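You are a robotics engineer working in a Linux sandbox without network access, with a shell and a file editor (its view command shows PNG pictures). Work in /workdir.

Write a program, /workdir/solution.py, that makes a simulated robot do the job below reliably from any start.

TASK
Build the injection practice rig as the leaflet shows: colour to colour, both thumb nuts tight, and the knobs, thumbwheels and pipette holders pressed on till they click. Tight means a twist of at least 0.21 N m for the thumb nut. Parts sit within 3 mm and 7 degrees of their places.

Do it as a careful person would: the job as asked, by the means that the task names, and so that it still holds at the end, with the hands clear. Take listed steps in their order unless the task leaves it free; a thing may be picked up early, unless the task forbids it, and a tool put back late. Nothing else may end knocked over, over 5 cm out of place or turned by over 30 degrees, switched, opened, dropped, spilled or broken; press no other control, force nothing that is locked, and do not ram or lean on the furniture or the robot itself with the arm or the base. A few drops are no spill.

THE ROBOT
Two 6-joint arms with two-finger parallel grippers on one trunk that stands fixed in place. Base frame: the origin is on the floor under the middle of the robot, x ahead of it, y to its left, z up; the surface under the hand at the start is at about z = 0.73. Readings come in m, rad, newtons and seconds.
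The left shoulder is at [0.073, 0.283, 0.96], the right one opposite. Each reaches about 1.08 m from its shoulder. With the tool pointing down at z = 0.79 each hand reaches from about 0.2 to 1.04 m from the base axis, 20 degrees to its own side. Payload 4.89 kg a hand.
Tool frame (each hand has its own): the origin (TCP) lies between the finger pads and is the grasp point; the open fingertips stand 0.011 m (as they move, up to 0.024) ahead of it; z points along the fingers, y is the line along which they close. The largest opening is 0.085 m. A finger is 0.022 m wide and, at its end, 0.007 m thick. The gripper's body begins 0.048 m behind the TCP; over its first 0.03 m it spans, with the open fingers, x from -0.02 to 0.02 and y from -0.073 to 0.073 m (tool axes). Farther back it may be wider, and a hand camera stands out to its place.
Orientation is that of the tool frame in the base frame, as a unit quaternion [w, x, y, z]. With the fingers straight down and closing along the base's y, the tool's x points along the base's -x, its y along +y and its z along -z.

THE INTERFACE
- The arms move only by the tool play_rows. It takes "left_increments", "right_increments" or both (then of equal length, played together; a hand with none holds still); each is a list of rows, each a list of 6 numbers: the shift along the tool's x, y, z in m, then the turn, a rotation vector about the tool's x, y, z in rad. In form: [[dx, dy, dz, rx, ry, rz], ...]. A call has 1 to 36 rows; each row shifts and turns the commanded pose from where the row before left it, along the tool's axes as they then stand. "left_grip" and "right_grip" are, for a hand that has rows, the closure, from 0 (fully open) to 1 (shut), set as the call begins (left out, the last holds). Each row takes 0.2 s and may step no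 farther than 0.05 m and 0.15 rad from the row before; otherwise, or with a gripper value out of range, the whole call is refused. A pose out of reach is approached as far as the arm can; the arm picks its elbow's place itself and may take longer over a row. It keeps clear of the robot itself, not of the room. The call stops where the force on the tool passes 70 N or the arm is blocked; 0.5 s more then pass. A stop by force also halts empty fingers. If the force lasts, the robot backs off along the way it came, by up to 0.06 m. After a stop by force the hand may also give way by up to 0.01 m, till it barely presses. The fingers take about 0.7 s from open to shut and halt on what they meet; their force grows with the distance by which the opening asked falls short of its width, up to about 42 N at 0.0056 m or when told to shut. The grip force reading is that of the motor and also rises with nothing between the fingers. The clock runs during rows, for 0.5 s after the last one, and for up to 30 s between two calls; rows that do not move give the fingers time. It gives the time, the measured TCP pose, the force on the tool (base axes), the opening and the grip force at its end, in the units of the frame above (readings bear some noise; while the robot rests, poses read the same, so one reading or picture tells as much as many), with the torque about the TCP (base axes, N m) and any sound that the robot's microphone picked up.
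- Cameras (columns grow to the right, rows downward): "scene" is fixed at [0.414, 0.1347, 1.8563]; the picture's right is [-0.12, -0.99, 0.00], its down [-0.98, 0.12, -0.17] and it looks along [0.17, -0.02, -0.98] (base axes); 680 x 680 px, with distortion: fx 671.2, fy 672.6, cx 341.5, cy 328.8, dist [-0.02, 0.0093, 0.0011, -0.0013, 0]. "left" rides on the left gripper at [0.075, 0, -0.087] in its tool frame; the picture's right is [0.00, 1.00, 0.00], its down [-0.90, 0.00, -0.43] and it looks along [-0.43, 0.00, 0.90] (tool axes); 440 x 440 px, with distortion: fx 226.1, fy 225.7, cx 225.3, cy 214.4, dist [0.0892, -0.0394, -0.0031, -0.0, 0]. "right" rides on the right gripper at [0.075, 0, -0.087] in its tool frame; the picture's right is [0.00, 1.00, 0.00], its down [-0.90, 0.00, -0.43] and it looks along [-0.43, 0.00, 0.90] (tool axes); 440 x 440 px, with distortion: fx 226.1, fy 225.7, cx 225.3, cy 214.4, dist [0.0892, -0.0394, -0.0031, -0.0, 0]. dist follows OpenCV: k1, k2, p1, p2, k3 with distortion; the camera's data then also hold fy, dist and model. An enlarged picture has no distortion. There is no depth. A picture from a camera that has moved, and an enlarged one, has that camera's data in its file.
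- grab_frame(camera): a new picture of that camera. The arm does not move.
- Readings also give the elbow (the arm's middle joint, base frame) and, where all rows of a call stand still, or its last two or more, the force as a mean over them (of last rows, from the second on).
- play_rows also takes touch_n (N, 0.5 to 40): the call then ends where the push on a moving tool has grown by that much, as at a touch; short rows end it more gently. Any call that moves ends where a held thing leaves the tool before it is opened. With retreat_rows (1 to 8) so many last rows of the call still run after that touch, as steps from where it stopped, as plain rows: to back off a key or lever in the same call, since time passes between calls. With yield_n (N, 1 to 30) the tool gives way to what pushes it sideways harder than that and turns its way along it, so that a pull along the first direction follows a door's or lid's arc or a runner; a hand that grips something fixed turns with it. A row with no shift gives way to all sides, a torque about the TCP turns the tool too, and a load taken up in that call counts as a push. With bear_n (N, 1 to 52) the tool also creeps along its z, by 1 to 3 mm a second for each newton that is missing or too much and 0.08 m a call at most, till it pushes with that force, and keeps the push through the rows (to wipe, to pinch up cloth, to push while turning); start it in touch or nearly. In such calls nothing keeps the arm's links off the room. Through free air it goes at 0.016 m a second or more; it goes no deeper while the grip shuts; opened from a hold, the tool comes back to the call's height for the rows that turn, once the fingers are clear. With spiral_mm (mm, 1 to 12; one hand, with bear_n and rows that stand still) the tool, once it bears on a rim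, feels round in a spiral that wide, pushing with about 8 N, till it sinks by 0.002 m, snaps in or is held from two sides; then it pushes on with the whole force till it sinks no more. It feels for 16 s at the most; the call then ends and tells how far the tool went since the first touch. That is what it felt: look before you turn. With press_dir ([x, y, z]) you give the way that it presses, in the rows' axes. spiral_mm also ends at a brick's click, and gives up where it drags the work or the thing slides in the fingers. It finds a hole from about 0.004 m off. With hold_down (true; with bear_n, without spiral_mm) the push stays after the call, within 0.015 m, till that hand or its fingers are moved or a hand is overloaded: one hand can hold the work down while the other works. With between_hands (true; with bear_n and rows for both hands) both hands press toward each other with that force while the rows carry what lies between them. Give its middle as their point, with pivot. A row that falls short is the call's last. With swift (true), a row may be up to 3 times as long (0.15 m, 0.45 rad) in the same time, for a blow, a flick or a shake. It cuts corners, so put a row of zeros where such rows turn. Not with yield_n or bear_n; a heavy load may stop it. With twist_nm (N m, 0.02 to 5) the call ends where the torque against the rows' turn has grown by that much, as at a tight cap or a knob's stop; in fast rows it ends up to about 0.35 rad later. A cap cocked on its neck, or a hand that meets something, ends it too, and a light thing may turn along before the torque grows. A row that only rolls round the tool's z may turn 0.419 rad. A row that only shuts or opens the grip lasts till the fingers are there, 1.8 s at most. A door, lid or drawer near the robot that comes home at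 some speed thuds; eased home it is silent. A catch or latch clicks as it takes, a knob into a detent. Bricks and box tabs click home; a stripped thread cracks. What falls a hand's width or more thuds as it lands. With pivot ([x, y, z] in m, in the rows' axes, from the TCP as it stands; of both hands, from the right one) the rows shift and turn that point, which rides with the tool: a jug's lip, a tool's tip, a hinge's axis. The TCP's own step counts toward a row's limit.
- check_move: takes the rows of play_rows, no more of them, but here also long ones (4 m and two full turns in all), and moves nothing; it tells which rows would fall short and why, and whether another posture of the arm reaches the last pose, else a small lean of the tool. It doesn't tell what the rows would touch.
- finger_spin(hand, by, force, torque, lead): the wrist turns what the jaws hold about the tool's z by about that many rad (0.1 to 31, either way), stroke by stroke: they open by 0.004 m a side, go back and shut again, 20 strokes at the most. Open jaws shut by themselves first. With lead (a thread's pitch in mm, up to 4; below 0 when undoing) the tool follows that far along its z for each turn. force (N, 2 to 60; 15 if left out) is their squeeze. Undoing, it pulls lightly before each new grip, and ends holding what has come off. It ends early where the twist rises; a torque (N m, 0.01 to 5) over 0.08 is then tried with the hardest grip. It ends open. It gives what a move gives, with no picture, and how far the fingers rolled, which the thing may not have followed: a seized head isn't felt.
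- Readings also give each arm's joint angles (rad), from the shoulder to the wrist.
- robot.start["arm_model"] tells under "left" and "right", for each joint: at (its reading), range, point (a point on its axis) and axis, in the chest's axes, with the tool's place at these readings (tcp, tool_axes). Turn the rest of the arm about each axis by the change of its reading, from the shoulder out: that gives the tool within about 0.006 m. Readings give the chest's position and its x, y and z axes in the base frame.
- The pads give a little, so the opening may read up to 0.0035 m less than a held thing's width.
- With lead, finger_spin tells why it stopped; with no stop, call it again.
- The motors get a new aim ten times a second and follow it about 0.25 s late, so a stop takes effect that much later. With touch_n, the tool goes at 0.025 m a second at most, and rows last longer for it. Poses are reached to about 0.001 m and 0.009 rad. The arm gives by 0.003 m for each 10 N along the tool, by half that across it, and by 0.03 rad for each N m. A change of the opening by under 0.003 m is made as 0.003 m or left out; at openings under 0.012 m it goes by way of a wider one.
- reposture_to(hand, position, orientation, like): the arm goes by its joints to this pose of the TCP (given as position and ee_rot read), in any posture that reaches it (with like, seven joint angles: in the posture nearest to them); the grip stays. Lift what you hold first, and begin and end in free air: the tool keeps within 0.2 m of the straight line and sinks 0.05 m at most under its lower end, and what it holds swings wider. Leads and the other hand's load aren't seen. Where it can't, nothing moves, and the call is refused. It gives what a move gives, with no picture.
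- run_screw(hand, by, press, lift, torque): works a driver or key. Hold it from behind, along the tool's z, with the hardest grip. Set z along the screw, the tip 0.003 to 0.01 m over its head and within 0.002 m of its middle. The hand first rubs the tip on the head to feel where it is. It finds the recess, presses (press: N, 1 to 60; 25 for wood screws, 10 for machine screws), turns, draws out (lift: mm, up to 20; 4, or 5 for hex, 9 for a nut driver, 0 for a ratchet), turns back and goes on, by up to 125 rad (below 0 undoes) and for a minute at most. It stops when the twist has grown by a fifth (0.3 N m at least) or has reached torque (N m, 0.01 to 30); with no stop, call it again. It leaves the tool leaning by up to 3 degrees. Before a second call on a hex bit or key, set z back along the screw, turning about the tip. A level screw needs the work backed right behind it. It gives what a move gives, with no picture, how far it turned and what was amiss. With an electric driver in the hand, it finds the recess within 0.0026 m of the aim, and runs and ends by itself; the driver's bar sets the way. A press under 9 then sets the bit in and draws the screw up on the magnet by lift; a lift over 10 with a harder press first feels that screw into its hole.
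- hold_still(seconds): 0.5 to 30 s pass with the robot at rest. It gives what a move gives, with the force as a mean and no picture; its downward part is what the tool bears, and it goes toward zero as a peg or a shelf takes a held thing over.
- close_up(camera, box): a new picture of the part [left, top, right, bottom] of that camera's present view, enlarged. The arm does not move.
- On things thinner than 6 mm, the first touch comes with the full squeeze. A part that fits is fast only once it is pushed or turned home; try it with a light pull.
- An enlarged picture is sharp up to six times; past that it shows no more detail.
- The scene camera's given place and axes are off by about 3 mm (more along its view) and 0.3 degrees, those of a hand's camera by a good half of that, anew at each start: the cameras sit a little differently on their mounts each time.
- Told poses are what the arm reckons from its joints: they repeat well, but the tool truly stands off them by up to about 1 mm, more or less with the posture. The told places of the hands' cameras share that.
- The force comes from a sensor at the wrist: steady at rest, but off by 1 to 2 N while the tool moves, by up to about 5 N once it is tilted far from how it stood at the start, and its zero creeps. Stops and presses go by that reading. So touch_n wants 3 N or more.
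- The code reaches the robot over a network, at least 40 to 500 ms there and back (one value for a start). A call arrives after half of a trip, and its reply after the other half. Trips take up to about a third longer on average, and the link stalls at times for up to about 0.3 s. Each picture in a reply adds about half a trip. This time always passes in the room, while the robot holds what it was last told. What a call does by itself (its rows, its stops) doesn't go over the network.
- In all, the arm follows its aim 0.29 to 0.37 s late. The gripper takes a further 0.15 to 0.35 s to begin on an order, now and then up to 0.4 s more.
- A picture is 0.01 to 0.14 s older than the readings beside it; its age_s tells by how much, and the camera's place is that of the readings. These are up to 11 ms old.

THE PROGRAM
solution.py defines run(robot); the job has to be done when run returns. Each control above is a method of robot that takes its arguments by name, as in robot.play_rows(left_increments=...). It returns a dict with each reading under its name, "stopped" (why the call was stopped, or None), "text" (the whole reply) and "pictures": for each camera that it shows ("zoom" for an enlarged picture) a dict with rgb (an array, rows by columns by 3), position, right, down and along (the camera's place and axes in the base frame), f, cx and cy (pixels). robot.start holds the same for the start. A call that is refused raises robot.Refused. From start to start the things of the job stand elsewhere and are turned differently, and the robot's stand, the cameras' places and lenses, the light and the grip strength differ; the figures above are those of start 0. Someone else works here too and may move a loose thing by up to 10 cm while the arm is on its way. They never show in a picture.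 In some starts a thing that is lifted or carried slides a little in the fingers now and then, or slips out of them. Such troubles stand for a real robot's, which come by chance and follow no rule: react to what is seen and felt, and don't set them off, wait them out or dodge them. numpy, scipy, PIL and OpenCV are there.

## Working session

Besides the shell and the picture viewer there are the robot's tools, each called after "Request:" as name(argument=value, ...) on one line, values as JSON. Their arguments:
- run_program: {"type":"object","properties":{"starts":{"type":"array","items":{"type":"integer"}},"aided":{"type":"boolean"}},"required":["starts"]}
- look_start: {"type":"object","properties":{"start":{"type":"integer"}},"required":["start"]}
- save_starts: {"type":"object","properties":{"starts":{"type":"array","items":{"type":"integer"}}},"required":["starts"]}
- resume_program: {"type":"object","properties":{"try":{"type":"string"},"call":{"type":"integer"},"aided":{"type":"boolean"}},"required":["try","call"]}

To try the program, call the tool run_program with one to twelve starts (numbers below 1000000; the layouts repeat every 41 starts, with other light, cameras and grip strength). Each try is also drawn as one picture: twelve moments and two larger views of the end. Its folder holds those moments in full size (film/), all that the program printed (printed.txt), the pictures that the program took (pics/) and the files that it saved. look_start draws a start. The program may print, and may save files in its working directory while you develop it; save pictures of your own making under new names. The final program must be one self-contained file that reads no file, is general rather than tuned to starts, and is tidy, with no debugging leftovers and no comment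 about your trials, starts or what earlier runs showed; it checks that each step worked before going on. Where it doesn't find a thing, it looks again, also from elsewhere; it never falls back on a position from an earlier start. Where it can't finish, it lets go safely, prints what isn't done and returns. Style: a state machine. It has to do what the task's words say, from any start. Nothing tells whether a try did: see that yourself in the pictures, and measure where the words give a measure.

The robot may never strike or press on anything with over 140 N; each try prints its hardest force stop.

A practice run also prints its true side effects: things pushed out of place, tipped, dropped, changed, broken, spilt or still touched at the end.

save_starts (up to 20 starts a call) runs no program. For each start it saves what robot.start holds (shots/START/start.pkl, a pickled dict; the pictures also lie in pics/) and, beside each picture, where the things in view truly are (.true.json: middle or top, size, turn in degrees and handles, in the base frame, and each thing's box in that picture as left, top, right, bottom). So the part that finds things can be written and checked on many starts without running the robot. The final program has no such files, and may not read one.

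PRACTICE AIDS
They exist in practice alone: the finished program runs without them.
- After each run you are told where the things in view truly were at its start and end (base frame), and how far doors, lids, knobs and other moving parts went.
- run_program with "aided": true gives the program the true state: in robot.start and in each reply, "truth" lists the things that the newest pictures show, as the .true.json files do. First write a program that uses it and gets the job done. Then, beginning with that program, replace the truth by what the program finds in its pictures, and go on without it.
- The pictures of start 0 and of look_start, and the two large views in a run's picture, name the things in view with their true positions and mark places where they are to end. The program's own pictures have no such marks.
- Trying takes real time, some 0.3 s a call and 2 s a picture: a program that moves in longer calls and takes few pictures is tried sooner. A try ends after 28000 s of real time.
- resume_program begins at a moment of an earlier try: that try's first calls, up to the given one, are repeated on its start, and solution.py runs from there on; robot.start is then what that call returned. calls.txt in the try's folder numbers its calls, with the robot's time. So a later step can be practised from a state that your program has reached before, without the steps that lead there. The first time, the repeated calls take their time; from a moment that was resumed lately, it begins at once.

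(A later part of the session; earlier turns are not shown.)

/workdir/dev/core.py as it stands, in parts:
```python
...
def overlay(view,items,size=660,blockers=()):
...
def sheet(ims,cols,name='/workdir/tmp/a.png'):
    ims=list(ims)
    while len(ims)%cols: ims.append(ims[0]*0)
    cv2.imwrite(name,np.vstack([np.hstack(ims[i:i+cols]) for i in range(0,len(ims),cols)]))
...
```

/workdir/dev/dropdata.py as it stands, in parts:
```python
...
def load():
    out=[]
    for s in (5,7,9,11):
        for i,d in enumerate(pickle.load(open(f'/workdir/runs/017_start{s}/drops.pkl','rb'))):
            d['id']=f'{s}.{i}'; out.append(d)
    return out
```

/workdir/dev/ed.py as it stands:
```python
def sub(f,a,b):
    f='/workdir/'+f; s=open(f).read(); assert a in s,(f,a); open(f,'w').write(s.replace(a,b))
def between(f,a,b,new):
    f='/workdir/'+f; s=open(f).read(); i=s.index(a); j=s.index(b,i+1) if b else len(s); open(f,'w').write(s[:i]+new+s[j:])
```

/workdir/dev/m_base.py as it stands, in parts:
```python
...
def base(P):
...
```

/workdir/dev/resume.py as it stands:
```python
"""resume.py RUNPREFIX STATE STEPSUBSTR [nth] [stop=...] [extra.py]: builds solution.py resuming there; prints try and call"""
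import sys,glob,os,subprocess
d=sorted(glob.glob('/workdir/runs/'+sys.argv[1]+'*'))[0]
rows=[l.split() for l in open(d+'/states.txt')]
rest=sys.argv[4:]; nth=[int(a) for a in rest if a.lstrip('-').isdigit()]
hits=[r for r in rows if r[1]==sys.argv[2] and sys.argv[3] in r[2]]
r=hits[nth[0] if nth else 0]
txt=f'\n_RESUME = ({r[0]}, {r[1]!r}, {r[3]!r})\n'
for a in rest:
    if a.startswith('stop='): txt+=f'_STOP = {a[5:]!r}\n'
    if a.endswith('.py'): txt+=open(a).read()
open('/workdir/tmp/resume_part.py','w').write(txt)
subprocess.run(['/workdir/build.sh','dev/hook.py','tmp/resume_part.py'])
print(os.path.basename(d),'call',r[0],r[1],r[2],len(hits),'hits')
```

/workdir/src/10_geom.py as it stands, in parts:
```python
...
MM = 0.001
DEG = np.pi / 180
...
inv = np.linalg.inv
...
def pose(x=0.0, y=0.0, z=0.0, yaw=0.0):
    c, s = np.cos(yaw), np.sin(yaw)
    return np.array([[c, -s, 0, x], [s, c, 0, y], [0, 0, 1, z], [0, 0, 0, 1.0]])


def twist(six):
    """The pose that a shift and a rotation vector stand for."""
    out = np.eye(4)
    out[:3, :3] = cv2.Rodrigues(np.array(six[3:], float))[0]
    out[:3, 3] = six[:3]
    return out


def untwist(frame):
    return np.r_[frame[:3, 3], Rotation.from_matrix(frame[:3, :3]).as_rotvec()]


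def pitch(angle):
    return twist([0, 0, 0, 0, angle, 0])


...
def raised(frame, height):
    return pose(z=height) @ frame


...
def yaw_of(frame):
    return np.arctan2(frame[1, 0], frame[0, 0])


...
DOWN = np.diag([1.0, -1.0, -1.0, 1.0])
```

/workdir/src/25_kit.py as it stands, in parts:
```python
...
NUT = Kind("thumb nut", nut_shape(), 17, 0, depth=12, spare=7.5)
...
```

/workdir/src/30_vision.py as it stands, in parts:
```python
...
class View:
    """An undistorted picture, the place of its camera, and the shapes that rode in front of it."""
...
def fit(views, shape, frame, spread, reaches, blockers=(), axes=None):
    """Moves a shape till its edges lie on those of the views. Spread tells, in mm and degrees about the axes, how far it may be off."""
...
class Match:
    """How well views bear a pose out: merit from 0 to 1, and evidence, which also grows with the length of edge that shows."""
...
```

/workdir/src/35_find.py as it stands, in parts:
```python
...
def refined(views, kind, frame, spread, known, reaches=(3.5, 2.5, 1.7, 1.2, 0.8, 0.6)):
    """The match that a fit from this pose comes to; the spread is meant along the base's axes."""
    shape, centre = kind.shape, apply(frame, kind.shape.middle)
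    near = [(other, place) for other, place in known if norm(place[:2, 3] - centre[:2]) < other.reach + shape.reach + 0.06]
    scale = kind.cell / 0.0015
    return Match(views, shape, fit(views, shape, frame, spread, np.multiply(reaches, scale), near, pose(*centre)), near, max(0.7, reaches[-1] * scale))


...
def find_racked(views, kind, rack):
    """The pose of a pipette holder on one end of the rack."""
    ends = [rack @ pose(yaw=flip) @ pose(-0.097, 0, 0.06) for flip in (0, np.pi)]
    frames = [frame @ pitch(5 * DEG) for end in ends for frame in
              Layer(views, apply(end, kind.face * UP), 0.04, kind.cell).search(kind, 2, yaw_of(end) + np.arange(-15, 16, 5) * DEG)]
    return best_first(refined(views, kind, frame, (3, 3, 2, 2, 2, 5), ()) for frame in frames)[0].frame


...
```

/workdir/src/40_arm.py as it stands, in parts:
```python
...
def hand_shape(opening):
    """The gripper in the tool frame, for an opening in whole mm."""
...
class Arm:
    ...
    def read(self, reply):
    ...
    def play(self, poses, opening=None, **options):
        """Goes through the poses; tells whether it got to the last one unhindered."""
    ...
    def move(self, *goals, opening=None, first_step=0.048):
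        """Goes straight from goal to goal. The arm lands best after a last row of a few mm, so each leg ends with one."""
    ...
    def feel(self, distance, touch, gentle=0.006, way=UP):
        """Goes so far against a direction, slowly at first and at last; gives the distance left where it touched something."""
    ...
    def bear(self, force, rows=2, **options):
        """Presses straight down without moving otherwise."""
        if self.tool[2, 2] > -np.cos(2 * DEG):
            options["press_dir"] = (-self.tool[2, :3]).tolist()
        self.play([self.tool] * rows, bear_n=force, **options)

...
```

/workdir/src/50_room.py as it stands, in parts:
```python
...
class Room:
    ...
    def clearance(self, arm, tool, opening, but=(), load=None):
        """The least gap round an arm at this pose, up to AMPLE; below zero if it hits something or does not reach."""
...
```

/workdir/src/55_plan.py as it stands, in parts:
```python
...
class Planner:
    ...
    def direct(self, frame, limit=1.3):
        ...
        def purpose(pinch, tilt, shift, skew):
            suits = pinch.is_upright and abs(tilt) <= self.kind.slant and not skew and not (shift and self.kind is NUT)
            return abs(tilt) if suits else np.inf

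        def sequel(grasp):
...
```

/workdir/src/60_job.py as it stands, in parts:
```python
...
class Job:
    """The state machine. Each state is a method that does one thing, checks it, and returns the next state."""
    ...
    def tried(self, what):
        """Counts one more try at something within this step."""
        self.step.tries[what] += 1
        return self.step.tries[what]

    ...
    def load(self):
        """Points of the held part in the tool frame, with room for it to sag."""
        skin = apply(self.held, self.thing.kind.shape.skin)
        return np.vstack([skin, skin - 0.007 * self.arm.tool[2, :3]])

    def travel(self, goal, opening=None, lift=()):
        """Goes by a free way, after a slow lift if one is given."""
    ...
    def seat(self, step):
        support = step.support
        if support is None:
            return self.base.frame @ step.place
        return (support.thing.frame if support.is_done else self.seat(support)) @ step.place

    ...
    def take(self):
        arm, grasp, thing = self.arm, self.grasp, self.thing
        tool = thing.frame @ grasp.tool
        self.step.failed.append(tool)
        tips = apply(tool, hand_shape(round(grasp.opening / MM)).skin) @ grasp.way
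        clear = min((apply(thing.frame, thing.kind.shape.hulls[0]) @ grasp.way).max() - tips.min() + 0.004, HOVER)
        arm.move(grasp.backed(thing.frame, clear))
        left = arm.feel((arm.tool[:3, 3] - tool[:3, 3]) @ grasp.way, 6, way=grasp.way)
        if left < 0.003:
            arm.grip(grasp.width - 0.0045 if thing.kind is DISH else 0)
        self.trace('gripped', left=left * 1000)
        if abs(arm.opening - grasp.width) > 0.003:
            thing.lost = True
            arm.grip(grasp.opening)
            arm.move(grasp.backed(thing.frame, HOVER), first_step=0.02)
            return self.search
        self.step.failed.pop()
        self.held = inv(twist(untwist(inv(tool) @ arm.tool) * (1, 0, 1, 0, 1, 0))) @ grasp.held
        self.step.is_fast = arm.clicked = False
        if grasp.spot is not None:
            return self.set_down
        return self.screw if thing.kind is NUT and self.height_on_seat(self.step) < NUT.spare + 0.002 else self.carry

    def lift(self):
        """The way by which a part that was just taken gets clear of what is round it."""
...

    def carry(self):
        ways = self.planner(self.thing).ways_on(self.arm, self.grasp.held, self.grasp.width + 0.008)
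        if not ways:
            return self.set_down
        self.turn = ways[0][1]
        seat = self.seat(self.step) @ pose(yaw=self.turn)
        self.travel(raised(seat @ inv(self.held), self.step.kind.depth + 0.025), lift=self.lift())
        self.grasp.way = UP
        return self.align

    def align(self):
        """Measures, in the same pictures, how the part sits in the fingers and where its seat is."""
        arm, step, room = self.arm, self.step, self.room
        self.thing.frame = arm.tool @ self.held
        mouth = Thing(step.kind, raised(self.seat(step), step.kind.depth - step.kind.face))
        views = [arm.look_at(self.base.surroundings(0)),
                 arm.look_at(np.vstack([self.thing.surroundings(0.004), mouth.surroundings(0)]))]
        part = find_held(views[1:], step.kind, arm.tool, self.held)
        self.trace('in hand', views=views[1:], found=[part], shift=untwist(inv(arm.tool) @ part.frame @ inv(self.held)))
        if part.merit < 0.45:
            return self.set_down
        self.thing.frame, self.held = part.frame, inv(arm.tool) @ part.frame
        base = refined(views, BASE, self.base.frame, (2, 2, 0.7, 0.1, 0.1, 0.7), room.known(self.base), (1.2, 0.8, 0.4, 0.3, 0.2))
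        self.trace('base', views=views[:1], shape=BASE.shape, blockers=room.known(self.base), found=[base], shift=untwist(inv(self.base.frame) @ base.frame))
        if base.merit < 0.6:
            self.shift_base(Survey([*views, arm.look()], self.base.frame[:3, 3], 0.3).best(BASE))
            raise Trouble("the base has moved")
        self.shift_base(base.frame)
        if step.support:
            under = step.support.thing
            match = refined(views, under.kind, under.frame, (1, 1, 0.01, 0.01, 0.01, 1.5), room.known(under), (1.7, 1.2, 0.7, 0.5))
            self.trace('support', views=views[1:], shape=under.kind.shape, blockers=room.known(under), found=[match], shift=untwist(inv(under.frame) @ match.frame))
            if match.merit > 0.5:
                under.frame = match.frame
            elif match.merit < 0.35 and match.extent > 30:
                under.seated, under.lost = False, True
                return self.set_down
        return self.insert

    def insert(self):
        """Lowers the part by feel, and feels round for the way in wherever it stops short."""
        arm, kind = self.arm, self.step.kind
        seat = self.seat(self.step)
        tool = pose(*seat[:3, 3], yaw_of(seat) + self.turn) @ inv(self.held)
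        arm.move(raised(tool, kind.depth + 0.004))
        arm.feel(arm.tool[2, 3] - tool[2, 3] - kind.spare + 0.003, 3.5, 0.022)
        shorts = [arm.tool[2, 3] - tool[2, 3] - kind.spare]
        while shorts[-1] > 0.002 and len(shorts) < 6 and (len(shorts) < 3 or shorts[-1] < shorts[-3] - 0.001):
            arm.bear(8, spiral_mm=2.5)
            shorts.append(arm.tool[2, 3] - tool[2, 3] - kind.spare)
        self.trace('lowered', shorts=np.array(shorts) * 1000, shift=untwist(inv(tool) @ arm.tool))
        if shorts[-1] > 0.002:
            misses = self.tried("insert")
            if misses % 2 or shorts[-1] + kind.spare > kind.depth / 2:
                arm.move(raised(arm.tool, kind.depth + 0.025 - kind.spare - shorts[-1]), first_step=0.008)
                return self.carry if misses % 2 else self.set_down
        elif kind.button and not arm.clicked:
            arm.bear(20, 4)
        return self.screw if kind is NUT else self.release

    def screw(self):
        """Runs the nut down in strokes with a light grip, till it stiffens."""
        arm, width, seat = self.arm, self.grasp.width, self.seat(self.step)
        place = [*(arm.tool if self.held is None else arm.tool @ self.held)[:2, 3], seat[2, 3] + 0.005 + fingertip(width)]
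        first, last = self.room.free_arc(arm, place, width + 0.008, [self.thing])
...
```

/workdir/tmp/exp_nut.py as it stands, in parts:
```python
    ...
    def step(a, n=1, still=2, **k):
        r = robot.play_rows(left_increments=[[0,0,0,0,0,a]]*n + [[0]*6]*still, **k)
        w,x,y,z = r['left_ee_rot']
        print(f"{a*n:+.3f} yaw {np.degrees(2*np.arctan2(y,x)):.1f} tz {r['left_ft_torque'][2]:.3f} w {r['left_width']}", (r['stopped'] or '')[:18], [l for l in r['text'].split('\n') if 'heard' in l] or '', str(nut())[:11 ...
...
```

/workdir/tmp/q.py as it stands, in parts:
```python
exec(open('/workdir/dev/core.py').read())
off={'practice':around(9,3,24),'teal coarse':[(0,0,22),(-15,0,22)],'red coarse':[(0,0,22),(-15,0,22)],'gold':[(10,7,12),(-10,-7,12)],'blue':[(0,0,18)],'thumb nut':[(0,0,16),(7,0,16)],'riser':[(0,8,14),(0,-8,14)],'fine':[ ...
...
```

```bash
cd /workdir && cat src/30_vision.py
```

```text
# ---------------------------------------------------------------- pictures

HUES = {"red": 30, "gold": 76, "teal": 203, "blue": 254, "pink": 0}


def likeness(rgb, colour):
    """How well pixels match a named colour, from 0 to 1."""
    red, green, blue = np.moveaxis(rgb, -1, 0)
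    value = np.maximum(np.maximum(red, green), blue)
    a, b = (red - green) / (value + 10), ((red + green) / 2 - blue) / (value + 10)
    vivid = np.clip((np.hypot(a, b) - 0.18) / 0.11, 0, 1)
    if colour == "grey":
        return (1 - vivid) * np.clip((value - 50) / 30, 0, 1)
    if colour == "black":
        return (1 - vivid) * np.clip((140 - value) / 50, 0, 1)
    return vivid * np.clip((30 - np.abs(wrap(np.arctan2(b, a) - HUES[colour] * DEG)) / DEG) / 12, 0, 1)


def camera_pose(picture):
    frame = pose(*picture["position"])
    frame[:3, :3] = Rotation.from_matrix(np.stack([picture[k] for k in ("right", "down", "along")], 1)).as_matrix()
    return frame


def sample(image, pixels):
    pixels = pixels.astype(np.float32)
    return cv2.remap(image, pixels[..., 0], pixels[..., 1], cv2.INTER_LINEAR, borderMode=cv2.BORDER_REPLICATE)


class View:
    """An undistorted picture, the place of its camera, and the shapes that rode in front of it."""

    def __init__(self, picture, arm=None, riders=()):
        self.told, self.arm, self.riders = camera_pose(picture), arm, list(riders)
        self.f, self.centre = picture["f"], np.array([picture["cx"], picture["cy"]])
        self.image = cv2.GaussianBlur(picture["rgb"].astype(np.float32), (0, 0), 0.7)
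        self.size = len(self.image)
        self.cache = {}

    @property
    def camera(self):
        return self.told @ self.arm.correction if self.arm else self.told

    def project(self, points):
        seen = apply(inv(self.camera), points)
        depth = np.maximum(seen[:, 2], 1e-3)
        return seen[:, :2] / depth[:, None] * self.f + self.centre, depth

    def rays(self, pixels):
        return np.concatenate([(pixels - self.centre) / self.f, np.ones(pixels.shape[:-1] + (1,))], -1)

    def shows(self, points, blockers, own=()):
        """Which of the points are in the picture, and hidden neither by the blockers nor by their own shape."""
        eye = self.camera[:3, 3]
        pixels, depth = self.project(points)
        shown = (depth > 0.02) & (pixels > 5).all(1) & (pixels < self.size - 6).all(1)
        for screens, grow in ((own, -0.00015), (self.riders, 0.0005), (blockers, 0.0005)):
            for shape, frame in screens:
                if shown.any():
                    inward = inv(frame)
                    shown[shown] = ~shape.hides(apply(inward, eye), apply(inward, points[shown]), grow)
        return shown

    def edges(self, shape, frame, reach, blockers):
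        """Seeks the picture's edge within reach of each edge point of a shape.

        Gives the points, the way in which they would move across their edges (pixels per m), the offsets
        found (pixels), the clearness of each edge (0 to 1), each point's share where several coincide, and the scale.
        """
        camera = self.camera
        points, tangents = shape.outline(apply(inv(frame), camera[:3, 3]))
        shown = self.shows(apply(frame, points), blockers, [(shape, frame)])
        if shown.sum() < 4:
            return None
        points, tangents = apply(frame, points[shown]), tangents[shown] @ frame[:3, :3].T
        pixels, depth = self.project(points)
        along = self.project(points + 1e-4 * tangents)[0] - pixels
        along /= norm(along, axis=1, keepdims=True) + 1e-12
        across = np.c_[-along[:, 1], along[:, 0]]
        scale = self.f / np.median(depth)
        span = int(max(2, np.ceil(reach * scale)))
        steps = np.arange(-span - 2, span + 3)
        line = pixels[:, None] + steps[:, None] * across[:, None]
        profile = sum(sample(self.image, line + k * along[:, None]) for k in (-1.5, 0, 1.5)) / 3
        slope = norm(profile[:, 2:] - profile[:, :-2], axis=2) / (profile.mean((1, 2))[:, None] + 25)
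        a, b, c = slope[:, :-2], slope[:, 1:-1], slope[:, 2:]
        merit = np.where((b >= a) & (b > c), b / (b + 0.15), 0) * np.exp(-(steps[2:-2] / (span + 1)) ** 2)
        best = np.arange(len(merit)), merit.argmax(1)
        a, b, c = a[best], b[best], c[best]
        offset = np.clip(steps[2:-2][best[1]] + 0.5 * (a - c) / np.minimum(a - 2 * b + c, -1e-6), -span - 1, span + 1)
        clear = np.clip((b - 0.025) / 0.07, 0, 1) * (merit[best] > 0) * (1 - (offset / (span + 1)) ** 2) ** 2
        ways = np.c_[across * self.f, -(across * (pixels - self.centre)).sum(1)] / depth[:, None] @ camera[:3, :3].T
        share = 1 / np.maximum(1 - cdist(pixels, pixels) / (0.8 * shape.step * MM * scale), 0).sum(1)
        return points, ways, offset, clear, share, scale

    def field(self, name, cell):
        """One feature for the search, smoothed to a cell's width and halved in size."""
        if name not in self.cache:
            self.cache[name] = self.feature(name)
        if (name, cell) not in self.cache:
            ray = self.camera[:3, :3] @ self.rays(np.full(2, self.size / 2))
            width = max(0.4 * cell * self.f * max(-ray[2], 0.3) / (self.camera[2, 3] - BENCH_Z), 0.5)
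            self.cache[name, cell] = cv2.GaussianBlur(self.cache[name], (0, 0), width) * np.float32(5 * width if name == "edges" else 1)
        return self.cache[name, cell]

    def feature(self, name):
        half = (self.size // 2,) * 2
        if name == "open":
            grid = np.stack(np.meshgrid(*[(np.arange(44) + 0.5) * self.size / 44] * 2), -1).reshape(-1, 2)
            far, eye = apply(self.camera, self.rays(grid)), self.camera[:3, 3]
            hidden = far[:, 2] > eye[2] - 0.3
            for shape, frame in self.riders:
                hidden |= shape.hides(apply(inv(frame), eye), apply(inv(frame), far), 0.001)
            return cv2.resize((~hidden).reshape(44, 44).astype(np.float32), half)
        if name != "edges":
            return likeness(cv2.resize(self.image, half, interpolation=cv2.INTER_AREA), name)
        smooth = cv2.GaussianBlur(self.image, (0, 0), 0.7)
        gx, gy = cv2.Sobel(smooth, -1, 1, 0, scale=0.25), cv2.Sobel(smooth, -1, 0, 1, scale=0.25)
        xx, xy, yy = (gx * gx).sum(2), (gx * gy).sum(2), (gy * gy).sum(2)
        strength = np.sqrt(xx + yy) / (smooth.mean(2) + 25)
        angle = 0.5 * np.arctan2(2 * xy, xx - yy)
        across = np.stack([np.cos(angle), np.sin(angle)], -1)
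        grid = np.stack(np.meshgrid(*[np.arange(self.size, dtype=np.float32)] * 2), -1)
        crest = (strength >= sample(strength, grid + across)) & (strength > sample(strength, grid - across))
        normal = np.dstack([across * self.f, -(across * (grid - self.centre)).sum(2)]) @ self.camera[:2, :3].T
        double = 2 * np.arctan2(normal[..., 1], normal[..., 0])
        amount = crest * np.clip((strength - 0.015) / 0.08, 0, 1)
        edges = np.dstack([amount * np.cos(double), amount * np.sin(double)]).astype(np.float32)
        return cv2.resize(edges, half, interpolation=cv2.INTER_AREA)


# ---------------------------------------------------------------- finding and measuring

class Layer:
    """Several views laid over each other on one level plane, as a square map in which shapes are sought."""

    def __init__(self, views, middle, half, cell):
        self.views, self.cell = views, cell
        self.size = 2 * int(half / cell) + 1
        self.corner = np.array(middle) - np.array([1, 1, 0]) * (self.size // 2) * cell
        self.maps = {}

    def map(self, name):
        if name not in self.maps:
            total, weights = 0.0, 1e-3
            for view in self.views:
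                inward = inv(view.camera)
                lens = np.array([[view.f, 0, view.centre[0] - 0.5], [0, view.f, view.centre[1] - 0.5], [0, 0, 2]])
                warp = lens @ np.c_[inward[:3, :2] * self.cell, apply(inward, self.corner)]
                weight, value = (cv2.warpPerspective(view.field(n, self.cell), warp, (self.size, self.size),
                                                     flags=cv2.INTER_LINEAR | cv2.WARP_INVERSE_MAP) for n in ("open", name))
                weight = weight[..., None] ** 2
                total, weights = total + weight * np.atleast_3d(value), weights + weight
            mean = total / weights
            self.maps[name] = mean / np.maximum(norm(mean, axis=2, keepdims=True), 1)
        return self.maps[name]

    def headings(self):
        """For each of eight headings, a map of how clearly an edge runs that way."""
        edges = self.map("edges")
        return [-edges[..., 0] * np.float32(np.cos(a)) - edges[..., 1] * np.float32(np.sin(a)) for a in np.arange(8) * np.pi / 4]

    def search(self, kind, count, yaws=None):
        """The likeliest poses of a kind whose face lies in this layer."""
        shape = kind.shape
        on_face = (np.abs(shape.points[:, 2] - kind.face) < 1.7 * self.cell) & (np.abs(shape.tangents[:, 2]) < 0.1)
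        keep = np.flatnonzero(on_face)[::max(1, on_face.sum() // 60)]
        points, headings = shape.points[keep], np.arctan2(shape.tangents[keep, 1], shape.tangents[keep, 0])
        spots = [(c, p) for c, group in shape.spots for p in group if abs(p[2] - kind.face) < 0.0105]
        extent = norm(shape.points[:, :2], axis=1).max()
        margin = int(extent / self.cell) + 2

        def padded(image, share):
            return np.pad((image * share * 20000).astype(np.int16), margin)

        share = (0.65 if spots else 1.0) / len(points)
        bins = [padded(image, share) for image in self.headings()]
        colours = {c: padded(self.map(c)[..., 0], 0.35 / len(spots)) for c in {c for c, _ in spots}}
        if yaws is None:
            yaws = np.linspace(0, kind.turn, int(kind.turn * extent / (2 * self.cell)) + 1, endpoint=False)
        best, best_yaw = np.zeros((self.size, self.size), np.int16), np.zeros((self.size, self.size), np.float32)
        for yaw in yaws:
            score = np.zeros_like(best)
            images = [bins[i] for i in np.rint((headings + yaw) * 8 / np.pi).astype(int) % 8] + [colours[c] for c, _ in spots]
            cells = np.rint(apply(pose(yaw=yaw), [*points, *(p for _, p in spots)]) / self.cell).astype(int) + margin
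            for image, (x, y, _) in zip(images, cells):
                score += image[y:y + self.size, x:x + self.size]
            best_yaw[score > best] = yaw
            np.maximum(best, score, out=best)
        found = []
        for _ in range(count):
            y, x = np.unravel_index(best.argmax(), best.shape)
            found.append(pose(*(self.corner + (x * self.cell, y * self.cell, -kind.face)), best_yaw[y, x]))
            cv2.circle(best, (int(x), int(y)), 6, 0, -1)
        return found


class Pile:
    """Layers at all heights over one patch, and the relief of the known things on it: for a shape that may lie anyhow."""

    def __init__(self, views, shape, middle, half, known, cell=0.002):
        self.shape, self.cell = shape, cell
        self.margin = int(norm(shape.skin - shape.middle, axis=1).max() / cell) + 2
        self.count = 2 * int(half / cell) + 1
        half = (self.count // 2 + self.margin + 0.5) * cell
        self.ground = Layer(views, (*middle[:2], BENCH_Z), half, cell)
        self.relief = self.relief_of(known)
        self.colours = sorted({colour for colour, _ in shape.spots})
        levels = max(self.relief.max(), round((middle[2] - BENCH_Z) / cell)) + min(2 * self.margin, 36)
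        self.maps = np.zeros((levels, 8 + len(self.colours), *self.relief.shape), np.int8)
        for level, maps in enumerate(self.maps):
            layer = Layer(views, (*middle[:2], BENCH_Z + level * cell), half, cell)
            maps[:] = 100 * np.array(layer.headings() + [layer.map(colour)[..., 0] for colour in self.colours])

    def relief_of(self, known):
        """The height, in cells, at which a thing would come to lie on each cell; it passes under what overhangs."""
        relief = np.zeros((self.ground.size,) * 2, np.int16)
        hulls = [(apply(frame, hull) - self.ground.corner) / self.cell for shape, frame in known for hull in shape.hulls]
        for hull in sorted(hulls, key=lambda h: h[:, 2].min()):
            outline = cv2.convexHull(np.rint(hull[:, :2]).astype(np.int32))
            top = cv2.fillConvexPoly(np.zeros_like(relief), outline, round(hull[:, 2].max()))
            np.maximum(relief, top, out=relief, where=relief > hull[:, 2].min() - 0.016 / self.cell)
        return relief

    def template(self, up):
        """With this direction of the shape up, from its middle: edges that show from above, their headings, and its underside."""
        shape, turn = self.shape, upended(up)[:3, :3]
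        eye = shape.middle + 0.3 * np.asarray(up)
        points, tangents = shape.outline(eye)
        keep = np.flatnonzero(~shape.hides(eye, points, -0.00015) & (np.abs(tangents @ up) < 0.75))
        flat = (points[keep] @ turn.T)[:, :2]
        shares = np.cumsum(1 / np.maximum(1 - cdist(flat, flat) / 0.003, 0).sum(1))
        keep = keep[np.searchsorted(shares, (np.arange(48) + 0.5) / 48 * shares[-1])]
        tangents = tangents[keep] @ turn.T
        under = shape.skin[~shape.hides(2 * shape.middle - eye, shape.skin, -0.0005)]
        under = (under[::len(under) // 70 + 1] - shape.middle) @ turn.T
        under[:, :2] *= np.maximum(1 - self.cell / (norm(under[:, :2], axis=1, keepdims=True) + 1e-9), 0)
        return (points[keep] - shape.middle) @ turn.T, np.arctan2(tangents[:, 1], tangents[:, 0]), under

    def search(self, lies, turns, count):
        """The likeliest poses, best first. A lie is the shape's direction that is up, and the height of its middle (None: on the relief)."""
        size, margin, cell = self.ground.size, self.margin, self.cell
        rows, columns = np.mgrid[:self.count, :self.count] + margin
        stride = self.maps[0].size
        flat = np.pad(self.maps.ravel(), (margin * stride, 2 * margin * stride))
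        found = []
        for up, height in lies:
            points, headings, under = self.template(up)
            spots = apply(upended(up), np.vstack([group for _, group in self.shape.spots]) - self.shape.middle)
            colours = [8 + self.colours.index(colour) for colour, group in self.shape.spots for _ in group]
            for yaw in np.arange(turns) * 2 * np.pi / turns:
                turn = pose(yaw=yaw)
                level = np.full(rows.shape, 0 if height is None else round((height - BENCH_Z) / cell), np.int16)
                for x, y, z in np.rint(apply(turn, under) / cell).astype(int).tolist() if height is None else ():
                    np.maximum(level, self.relief[y + margin:, x + margin:][:self.count, :self.count] - z, out=level)
                cells = (level.astype(int) * stride + (rows - margin) * size + columns - margin).ravel()
                channels = np.r_[np.rint((headings + yaw) * 8 / np.pi).astype(int) % 8, colours]
                starts = (np.rint(apply(turn, np.vstack([points, spots])) / cell).astype(int) + margin) @ (1, size, stride)
                votes = np.array([flat[start:].take(cells, mode="clip") for start in starts + channels * size ** 2])
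                score = sum(share / len(part) * part.sum(0, np.int16) for share, part in zip((0.007, 0.003), np.split(votes, [len(points)])))
                score = score.reshape(rows.shape)
                for _ in range(count):
                    y, x = np.unravel_index(score.argmax(), score.shape)
                    place = self.ground.corner + cell * np.array([x + margin, y + margin, level[y, x]])
                    found.append((score[y, x], pose(*place, yaw) @ upended(up) @ pose(*-self.shape.middle)))
                    cv2.circle(score, (int(x), int(y)), 8, 0, -1)
        return [frame for _, frame in sorted(found, key=lambda f: -f[0])]


def fit(views, shape, frame, spread, reaches, blockers=(), axes=None):
    """Moves a shape till its edges lie on those of the views. Spread tells, in mm and degrees about the axes, how far it may be off."""
    axes = frame if axes is None else axes
    stiffness = np.diag(1 / (np.array(spread) * np.repeat([MM, DEG], 3)) ** 2)
    change, moved = np.zeros(6), frame
    for reach in reaches:
        normal, pull = stiffness.copy(), -stiffness @ change
        for view in views:
            seen = view.edges(shape, moved, reach * MM, blockers)
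            if seen:
                slopes, offset, weight = equations(seen, axes)
                normal += slopes.T @ (slopes * weight[:, None])
                pull += slopes.T @ (weight * offset)
        change = change + np.linalg.solve(normal, pull)
        moved = axes @ twist(change) @ inv(axes) @ frame
    return moved


def equations(seen, axes):
    """For edges that were seen: how they move with a shift and turn about the axes, how far they are off, and their weights."""
    points, ways, offset, clear, share, scale = seen
    ways = ways @ axes[:3, :3]
    weight = clear / (0.5 + (0.00015 * scale) ** 2) * min(1, 30 / (clear.sum() + 1))
    return np.c_[ways, np.cross(apply(inv(axes), points), ways)], offset, weight


class Match:
    """How well views bear a pose out: merit from 0 to 1, and evidence, which also grows with the length of edge that shows."""

    def __init__(self, views, shape, frame, blockers=(), reach=0.7):
        self.frame, self.centre = frame, apply(frame, shape.middle)
        clear, self.extent, colours = 0.0, 0.0, [[]]
        for view in views:
            seen = view.edges(shape, frame, reach * MM, blockers)
            if seen:
                clear, self.extent = clear + seen[3] @ seen[4], self.extent + seen[4].sum()
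                for colour, points in shape.spots:
                    points = points[view.shows(apply(frame, points), blockers)]
                    if len(points):
                        colours.append(likeness(sample(view.image, view.project(apply(frame, points))[0][None])[0], colour))
        colours = np.concatenate(colours)
        self.merit = clear / (self.extent + 4) * min(0.3 + 1.4 * (colours.sum() + 0.03) / (len(colours) + 0.1), 1)
        self.evidence = (self.merit - 0.3) * np.sqrt(self.extent)


def calibrate(arm, views, shape, frame, blockers=()):
    """Finds how a hand's camera truly sits, together with the pose of a thing that it saw from several sides."""
    stiffness = 1 / (np.array([20, 20, 0.001, 0.02, 0.02, 5, 2, 2, 2, 0.25, 0.25, 0.25]) * np.repeat([MM, DEG] * 2, 3)) ** 2
    change, first = np.r_[np.zeros(6), untwist(arm.correction)], frame
    for reach in (5, 4, 3, 2, 1.5, 1, 0.7, 0.7):
        normal, pull = np.diag(stiffness), -stiffness * change
        for view in views:
            seen = view.edges(shape, frame, reach * MM, blockers)
            if seen:
                slopes, offset, weight = equations(seen, frame)
                slopes = np.c_[slopes, -equations(seen, view.camera)[0]]
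                normal += slopes.T @ (slopes * weight[:, None])
                pull += slopes.T @ (weight * offset)
        change = change + np.linalg.solve(normal, pull)
        frame, arm.correction = first @ twist(change[:6]), twist(change[6:])
    return frame
```

```bash
cd /workdir && cat > dev/load.py <<'EOF'
UPTO='60'
exec(open('/workdir/dev/core.py').read())
import json,io,zlib,base64
np.set_printoptions(precision=2,suppress=True,linewidth=170)
_KINDS = {k.name: k for v in list(globals().values()) for k in (v.values() if isinstance(v, dict) and v is not globals() else [v]) if isinstance(k, Kind)}
Job.trace=lambda *a,**k: None
def rundir(p): return sorted(glob.glob('/workdir/runs/'+p+'*'))[0]
def states(p): return [l.split() for l in open(rundir(p)+'/states.txt')]
def jobof(row):
    class U(pickle.Unpickler):
        def persistent_load(s, p): return {'kind': lambda: _KINDS[p[1]], 'robot': lambda: None, 'cls': lambda: globals()[p[1]]}[p[0]]()
    return U(io.BytesIO(zlib.decompress(base64.b64decode(row[3])))).load()
def picnums(p): return sorted(int(f.split('/')[-1].split('_')[0]) for f in glob.glob(rundir(p)+'/pics/*_zoom.png'))
def viewof(p,n,arm,opening):
    f=glob.glob(rundir(p)+f'/pics/*{n:03d}_zoom.png')[0]; j=json.load(open(f[:-3]+'json')); j['rgb']=cv2.imread(f)[:,:,::-1]
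    v=View(j,arm); v.tool=v.told@inv(arm.mount); v.riders=[(hand_shape(round(opening/MM)),v.tool)]; return v
U6=np.repeat([MM,DEG],3)
EOF
cat > tmp/an1.py <<'EOF'
exec(open('/workdir/dev/load.py').read())
S=states('024'); print([(r[0],r[1]) for r in S])
j=jobof(S[-1]); arm=j.arm; k=j.thing.kind
j0=jobof([r for r in S if r[1]=='take'][0])
va=viewof('024',409,arm,0.032); vh=viewof('024',415,arm,0.018)
rack=j.room.things[1].frame
print('rack pose',untwist(inv(rack)@j0.thing.frame)/U6, 'base z', j.base.frame[2,3])
for dz in (-4,-3,-2,-1,0,1,2):
    m=refined([va],k,raised(j0.thing.frame,dz*MM),(3,3,0.01,3,3,3),(),(2,1.2,0.7,0.5,0.4,0.4))
    m2=Match([vh],k.shape,fit([vh],k.shape,raised(vh.tool@j.held,dz*MM),(3,1,0.01,1,4,1),(2,1.2,0.7,0.5,0.4,0.4),(),vh.tool),(),0.4)
    print(dz,'%.3f'%Match([va],k.shape,m.frame,(),0.4).merit,untwist(inv(rack@pose(yaw=np.pi*(abs(yaw_of(inv(rack)@m.frame))>2)))@m.frame)/U6,'| %.3f'%m2.merit, untwist(inv(vh.tool)@m2.frame@DOWN)/U6)
m=refined([va],k,raised(j0.thing.frame,-2*MM),(3,3,3,3,3,3),(),(2,1.2,0.7,0.5,0.4,0.4))
sheet([overlay(va,[(k.shape,m.frame)],880),overlay(vh,[(k.shape,vh.tool@j.held)],880)],2)
EOF
python tmp/an1.py
```

```text
[('352', 'plan'), ('352', 'approach'), ('354', 'take'), ('357', 'carry'), ('358', 'align')]
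rack pose [  95.47    0.64   59.55    9.83    0.19 -179.56] base z 0.730481094136498
-4 0.879 [-97.01  -0.59  55.53   0.05   4.78   0.09] | 0.725 [ 1.96  0.51 31.24  0.47  3.36 -0.57]
-3 0.894 [-96.44  -0.58  56.53   0.08   4.53   0.06] | 0.855 [-1.16  0.47 30.27  0.51  2.48 -0.49]
-2 0.909 [-95.78  -0.58  57.52   0.08   4.06   0.03] | 0.866 [-0.42  0.45 29.26  0.6   2.92 -0.43]
-1 0.914 [-95.19  -0.57  58.52   0.11   3.73   0.01] | 0.876 [ 0.28  0.47 28.25  0.54  3.28 -0.47]
0 0.904 [-94.66  -0.57  59.52   0.13   3.6   -0.  ] | 0.834 [ 0.99  0.56 27.24  0.4   3.7  -0.6 ]
1 0.885 [-94.53  -0.57  60.52   0.14   4.42  -0.  ] | 0.801 [ 0.85  0.62 26.28  0.29  2.07 -0.7 ]
2 0.880 [-94.36  -0.56  61.53   0.16   5.18  -0.02] | 0.773 [ 1.12  0.26 25.29  0.95  1.45 -0.02]
```

View /workdir/tmp/a.png

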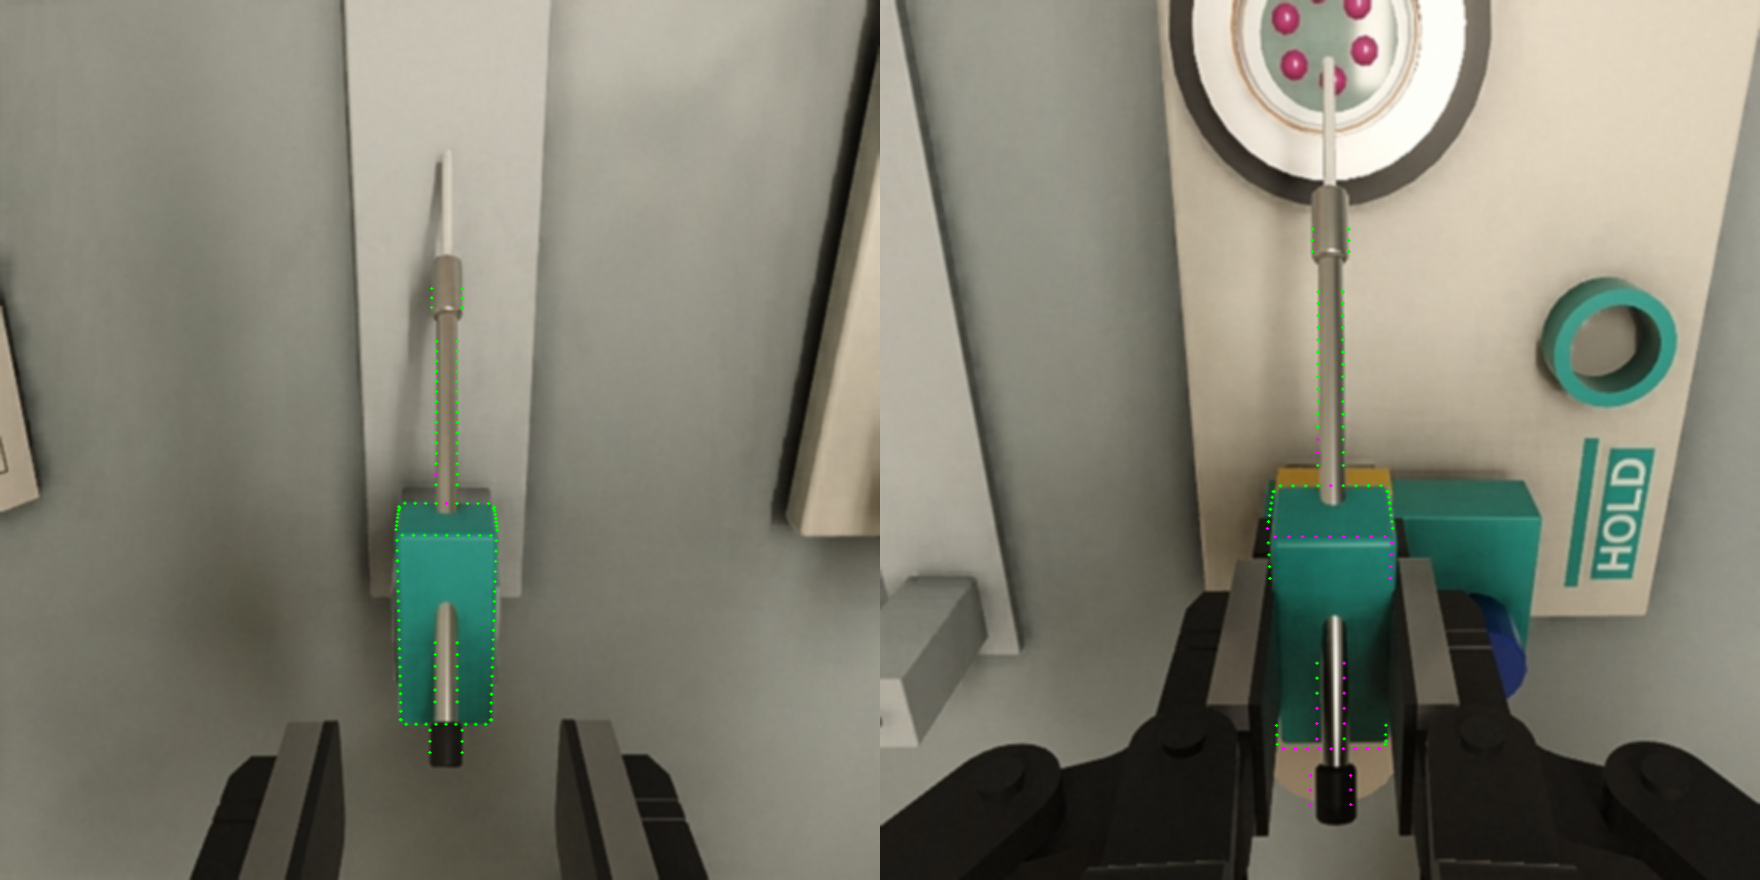

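```bash
cd /workdir && python - <<'EOF'
exec(open('dev/ed.py').read())
sub('src/35_find.py','pose(-0.097, 0, 0.06)','pose(-0.095, 0, 0.0583)')
sub('src/35_find.py','pitch(5 * DEG)','pitch(4 * DEG)')
sub('src/35_find.py','(3, 3, 2, 2, 2, 5), ())','LEVEL, ())')
sub('src/60_job.py','''        seat = self.seat(self.step) @ pose(yaw=self.turn)
        self.travel(raised(seat @ inv(self.held), self.step.kind.depth + 0.025), lift=self.lift())
''','''        over = raised(self.seat(self.step) @ pose(yaw=self.turn) @ inv(self.held), self.step.kind.depth + 0.025)
        aside = pose(*-0.035 * over[:2, 0]) @ over
        if self.step.support and self.room.clearance(self.arm, aside, self.grasp.width, [self.thing], self.load()) > 0.01:
            over = aside
        self.travel(over, lift=self.lift())
''')
sub('src/60_job.py','''    def carry(self):
''','''    def carry(self):
        """Brings the part over its seat; a little aside where it would hide the part that it goes on."""
''')
sub('src/60_job.py','''            if match.merit > 0.5:
                under.frame = match.frame
            elif match.merit < 0.35 and match.extent > 30:''','''            if match.extent > 35 and match.merit > 0.6:
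                under.frame = match.frame
            elif match.extent > 35 and match.merit < 0.35:''')
between('src/60_job.py','''        shorts = [arm.tool[2, 3] - tool[2, 3] - kind.spare]''','''        return self.screw if kind is NUT else self.release''','''        shorts = [arm.tool[2, 3] - tool[2, 3] - kind.spare]
        for force in (20, 28, 36) if kind.button else (8,) * 5:
            is_stuck = len(shorts) > 2 + bool(kind.button) and shorts[-1] > shorts[-3] - 0.001
            if shorts[-1] < 0.0025 or arm.clicked or is_stuck:
                break
            arm.bear(force, spiral_mm=2.5)
            shorts.append(arm.tool[2, 3] - tool[2, 3] - kind.spare)
        self.trace('lowered', shorts=np.array(shorts) * 1000, shift=untwist(inv(tool) @ arm.tool))
        if arm.clicked:
            return self.release
        if shorts[-1] > 0.0025:
            misses = self.tried("insert")
            if misses % 2 or shorts[-1] + kind.spare > kind.depth / 2:
                arm.move(raised(arm.tool, kind.depth + 0.025 - kind.spare - shorts[-1]), first_step=0.008)
                return self.carry if misses % 2 else self.set_down
        elif kind.button:
            arm.bear(20, 4)
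''')
sub('src/60_job.py','''        arm.move(raised(tool, kind.depth + 0.004))
''','''        arm.move(raised(tool, kind.depth + 0.016), raised(tool, kind.depth + 0.004))
        arm.clicked = False
''')
sub('src/60_job.py','''self.step.is_fast = arm.clicked = False''','''self.step.is_fast = False''')
sub('src/60_job.py','''        if arm.clicked:
            return self.release''','''        if kind.button and arm.clicked:
            return self.release''')
EOF
cat > tmp/exp_h.py <<'EOF'
_LIMIT = 1800
def _PATCH(job):
    for t in job.room.things[2:4]:
        t.frame = pose(*t.frame[:2, 3], 0.7883, yaw_of(t.frame)) @ pitch(4 * DEG)
EOF
python dev/resume.py 022_start3 plan teal_pipette tmp/exp_h.py
```

```text
022_start3 call 352 plan teal_pipette_holder_on_the_teal_side 10 hits
```

Request:
resume_program(try="022_start3", call=352, aided=true)

```text
start 3: the program ran to its end; ended at 1035 s after 126 calls; force stops 0; side effects: none; picture: runs/025_start3/film.png
truly, at the start (base frame, m): injection rig base middle [0.748, 0.143, 0.776], turned -91.0 degrees; riser block middle [0.724, 0.38, 0.737], turned -168.0 degrees; teal coarse drive middle [1.055, 0.401, 0.745], turned 66.0 degrees; fine drive middle [0.823, 0.362, 0.739], turned 69.0 degrees; gold holder arm middle [0.582, 0.305, 0.74], turned -52.0 degrees; teal injector barrel middle [0.859, 0.443, 0.757], turned 53.0 degrees; riser block middle [0.622, 0.104, 0.737], turned -102.0 degrees; red coarse drive middle [0.686, -0.088, 0.745], turned -12.0 degrees; fine drive middle [0.879, -0.159, 0.739], turned -85.0 degrees; gold holder arm middle [0.72, -0.197, 0.74], turned -85.0 degrees; red injector barrel middle [0.759, -0.05, 0.757], turned 74.0 degrees; round stage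 insert middle [0.763, 0.488, 0.737], turned -30.0 degrees; practice dish middle [0.807, -0.112, 0.736], turned -58.0 degrees; thumb nut middle [0.608, 0.173, 0.738], turned -174.0 degrees; blue drive knob middle [0.671, 0.523, 0.739], turned -157.0 degrees; black injector thumbwheel middle [0.842, 0.516, 0.738], turned 167.0 degrees
truly, at the end (base frame, m): injection rig base middle [0.748, 0.144, 0.776], turned -91.0 degrees; riser block middle [0.78, 0.273, 0.753], turned -91.0 degrees; teal coarse drive middle [0.762, 0.275, 0.775], turned -91.0 degrees; fine drive middle [0.78, 0.273, 0.791], turned -91.0 degrees; gold holder arm middle [0.78, 0.263, 0.81], turned -91.0 degrees; teal injector barrel middle [0.707, 0.214, 0.773], turned -56.0 degrees; red coarse drive middle [0.759, 0.012, 0.775], turned -91.0 degrees; fine drive middle [0.775, 0.013, 0.791], turned 89.0 degrees; gold holder arm middle [0.776, 0.024, 0.81], turned 89.0 degrees; red injector barrel middle [0.704, 0.075, 0.773], turned -9.0 degrees; round stage insert middle [0.778, 0.143, 0.756], turned -108.0 degrees; practice dish middle [0.778, 0.144, 0.765], turned -80.0 degrees; thumb nut middle [0.78, 0.283, 0.82], turned 176.0 degrees; blue drive knob middle [0.744, 0.284, 0.791], turned 21.0 degrees; black injector thumbwheel middle [0.707, 0.214, 0.8], turned 171.0 degrees; teal pipette holder middle [0.779, 0.2, 0.809], turned -90.0 degrees
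The rig is built.
```

```bash
cd /workdir; cut -c1-150 runs/025_start3/trace.txt | grep -v " base merit"
```

```text
    1 plan teal pipette holder left w18 o32 ang [-91.  -4.] tcp [-0.  0. 27.]
    2 approach merit 0.91/122
    3 gripped 18.0 left=-0.03
    4 in hand merit 0.88/112 shift [-0.0 0.5 0.0 -0.0 -0.0 -0.3]
    6 support merit 0.91/127 shift [0.6 0.1 0.0 0.0 -0.0 -0.7]
    7 lowered shift [1.2 2.5 -1.8 6.8 -3.9 -2.1] shorts=[8.4 5.2 4.6 1.8]
    8 verify merit 0.64/129 shift [-0.7 -0.8 0.2 0.1 0.4 1.6]
== call 370 t=812 cpu=1 real=183 teal pipette holder on the teal side
      !! call 374: None ['heard: snap']
    9 pressed left=7.10 sank=-1.31 force=[-11.9 2.8 49.8] clicked=True
   10 verify merit 0.86/91 shift [1.7 1.5 0.2 0.1 0.0 0.5]
== call 378 t=830 cpu=1 real=230 red pipette holder on the red side
   11 plan red pipette holder left w18 o32 ang [89. -4.] tcp [-0.  0. 27.]
   12 approach merit 0.82/122
   13 gripped 18.0 left=0.25
   14 in hand merit 0.87/112 shift [-0.2 0.3 0.0 0.2 0.9 -0.2]
   16 support merit 0.90/113 shift [0.7 0.7 0.0 0.0 0.0 0.0]
      !! call 389: stopped in row 2 (left hand): it sank and bears again, or is held from two sides ['heard: snap']
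   17 lowered shift [-0.5 1.5 -0.9 2.2 -0.8 0.8] shorts=[6.8 0.9]
   18 verify merit 0.86/126 shift [-1.0 -0.5 0.1 0.6 0.1 0.1]
== call 392 t=858 cpu=2 real=326 teal barrel on the teal side
   19 plan teal barrel left w22 o36 ang [-71. -10.] tcp [ 0. -0. 44.]
   20 approach merit 0.84/105
   21 gripped 22.0 left=0.01
   22 in hand merit 0.78/96 shift [0.4 0.4 -0.1 -0.1 -0.2 0.0]
   24 lowered shift [-0.6 0.2 -0.0 -0.3 -0.1 -0.3] shorts=[0.1]
   25 verify merit 0.66/83 shift [-0.5 -0.3 0.6 -0.3 -0.1 -0.0]
== call 405 t=889 cpu=4 real=383 red barrel on the red side
   26 plan red barrel left w22 o36 ang [-112.   -0.] tcp [-0.  0. 42.]
   27 approach merit 0.82/103
   28 gripped 21.6 left=0.25
   29 in hand merit 0.90/94 shift [0.5 0.4 -0.0 0.1 -0.2 0.0]
   31 lowered shift [0.7 0.1 -0.2 -0.1 -0.2 0.2] shorts=[0.2]
   32 verify merit 0.84/83 shift [-0.2 -0.9 0.4 -0.4 0.1 -0.0]
== call 418 t=917 cpu=5 real=435 thumbwheel on the teal side
   33 plan thumbwheel left w34 o48 ang [70. 30.] tcp [-2. -5. 29.] RELAY up [0. 0. 1.]
   34 approach merit 0.81/80
   35 gripped 33.7 left=0.35
   36 set down left=2.40
   37 plan thumbwheel left w34 o48 ang [165.   5.] tcp [ 0. -0. 27.]
   38 approach merit 0.88/104
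   39 gripped 34.0 left=0.40
   40 in hand merit 0.91/105 shift [-0.3 0.2 -0.1 0.1 0.2 0.0]
   42 support merit 0.46/139 shift [-0.5 -0.3 0.0 -0.0 0.0 -0.0]
   43 lowered shift [0.0 0.0 -1.5 0.3 -0.1 -0.1] shorts=[1.5]
   44 verify merit 0.86/105 shift [0.2 -0.2 0.6 -0.1 0.1 0.0]
      !! call 446: None ['heard: snap']
   45 pressed left=4.50 sank=1.09 force=[-6.8 2.2 49.6] clicked=True
   46 verify merit 0.89/106 shift [-0.3 0.1 0.0 -0.1 0.1 0.0]
== call 450 t=983 cpu=11 real=602 thumbwheel on the red side
   47 plan thumbwheel left w34 o48 ang [-2.  0.] tcp [ 0.  0. 26.]
   48 approach merit 0.82/106
   49 gripped 33.7 left=0.12
   50 in hand merit 0.84/108 shift [0.4 0.1 -0.0 0.2 0.3 -0.0]
   52 support merit 0.81/146 shift [-0.4 -0.5 -0.0 -0.0 0.0 -0.0]
   53 lowered shift [-0.4 -0.2 -1.5 -0.2 0.2 0.3] shorts=[1.5]
      !! call 461: None ['heard: snap']
   54 verify merit 0.84/106 shift [-0.5 -0.2 0.6 0.1 -0.1 -0.0]
== call 465 t=1014 cpu=12 real=676 None
   55 inspect knob merit 0.86/97 shift [-0.7 -0.3 0.1 0.2 0.5 0.1]
   56 inspect teal pipette holder merit 0.86/271 shift [-0.0 1.6 0.7 -0.0 0.9 1.9]
   57 inspect teal barrel merit 0.00/0 shift [-0.0 0.0 0.0 -0.0 -0.0 0.0]
   58 inspect thumbwheel merit 0.87/202 shift [1.1 -0.6 1.0 -0.2 -0.3 0.0]
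   59 inspect knob merit 0.86/115 shift [-0.0 -0.4 0.4 -0.7 1.5 -0.1]
   60 inspect red pipette holder merit 0.88/267 shift [-0.1 -0.3 0.7 1.8 2.2 -1.2]
   61 inspect red barrel merit 0.00/0 shift [0.0 0.0 0.0 0.0 0.0 0.0]
   62 inspect thumbwheel merit 0.88/201 shift [-0.2 0.3 1.4 -0.4 0.1 -0.0]
   63 inspect stage insert merit 0.90/291 shift [-0.2 -0.4 0.9 -0.5 -0.3 0.0]
   64 inspect dish merit 0.63/137 shift [0.7 -0.0 0.7 -1.8 -2.2 0.3]
```

```bash
cd /workdir && python - <<'EOF'
exec(open('dev/ed.py').read())
sub('src/55_plan.py','''            return abs(tilt) if suits else np.inf
''','''            off_centre = abs(shift * pinch.frame[0, 0] - self.kind.button[0]) if self.kind.button and not self.kind.is_round else 0
            return abs(tilt) + 50 * off_centre if suits else np.inf
''')
EOF
cat > tmp/exp_h.py <<'EOF'
_LIMIT = 1200
def _PATCH(job):
    for t in job.room.things[2:4]:
        t.frame = pose(*t.frame[:2, 3], 0.7883, yaw_of(t.frame)) @ pitch(4 * DEG)
def _ins(self):
    arm, kind = self.arm, self.step.kind
    seat = self.seat(self.step)
    tool = pose(*seat[:3, 3], yaw_of(seat) + self.turn) @ inv(self.held)
    hole = self.held @ pose(-0.01)
    def show(tag): print(tag, np.round(untwist(inv(tool @ hole) @ arm.tool @ hole) / np.repeat([MM, DEG], 3), 1), np.round(arm.force), 'CLICK' * arm.clicked, round(self.robot.t))
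    def dither(force, r, yaw, tilt, n=18):
        t0 = arm.tool
        P = [t0 @ hole @ twist([r * k * np.cos(a), r * k * np.sin(a), 0, tilt * np.cos(a * .6), tilt * np.sin(a * .6), yaw * np.sin(0.77 * a)]) @ inv(hole) for a, k in zip(np.arange(n) * 1.05, np.linspace(0.4, 1, n))]
        arm.play([t0, *P, t0, t0], bear_n=force)
    for i, (dx, dy, how) in enumerate([(0, 0, 'sp'), (0.8, 0.8, 'sp'), (0, 0, 'd'), (0.8, -0.8, 'd'), (-0.8, 0.8, 'dy'), (-0.8, -0.8, 'dt'), (0.8, 0.8, 'dt')]):
        arm.move(raised(tool, kind.depth + 0.016), raised(tool, kind.depth + 0.004) @ pose(dx * MM, dy * MM))
        arm.feel(0.014, 3.5, 0.022); show(f'{how} touch')
        for _ in range(2):
            if how == 'sp': arm.bear(8, spiral_mm=2.5)
            else: dither(8, 0.0016, 2 * DEG * (how != 'd'), 1.2 * DEG * (how == 'dt'))
            show('   ')
            if arm.tool[2, 3] - tool[2, 3] < 0.003: break
        if arm.clicked: break
        arm.move(raised(arm.tool, 0.014), first_step=0.004)
Job.insert = _ins
EOF
python dev/resume.py 022_start3 plan teal_pipette tmp/exp_h.py
```

```text
022_start3 call 352 plan teal_pipette_holder_on_the_teal_side 10 hits
```

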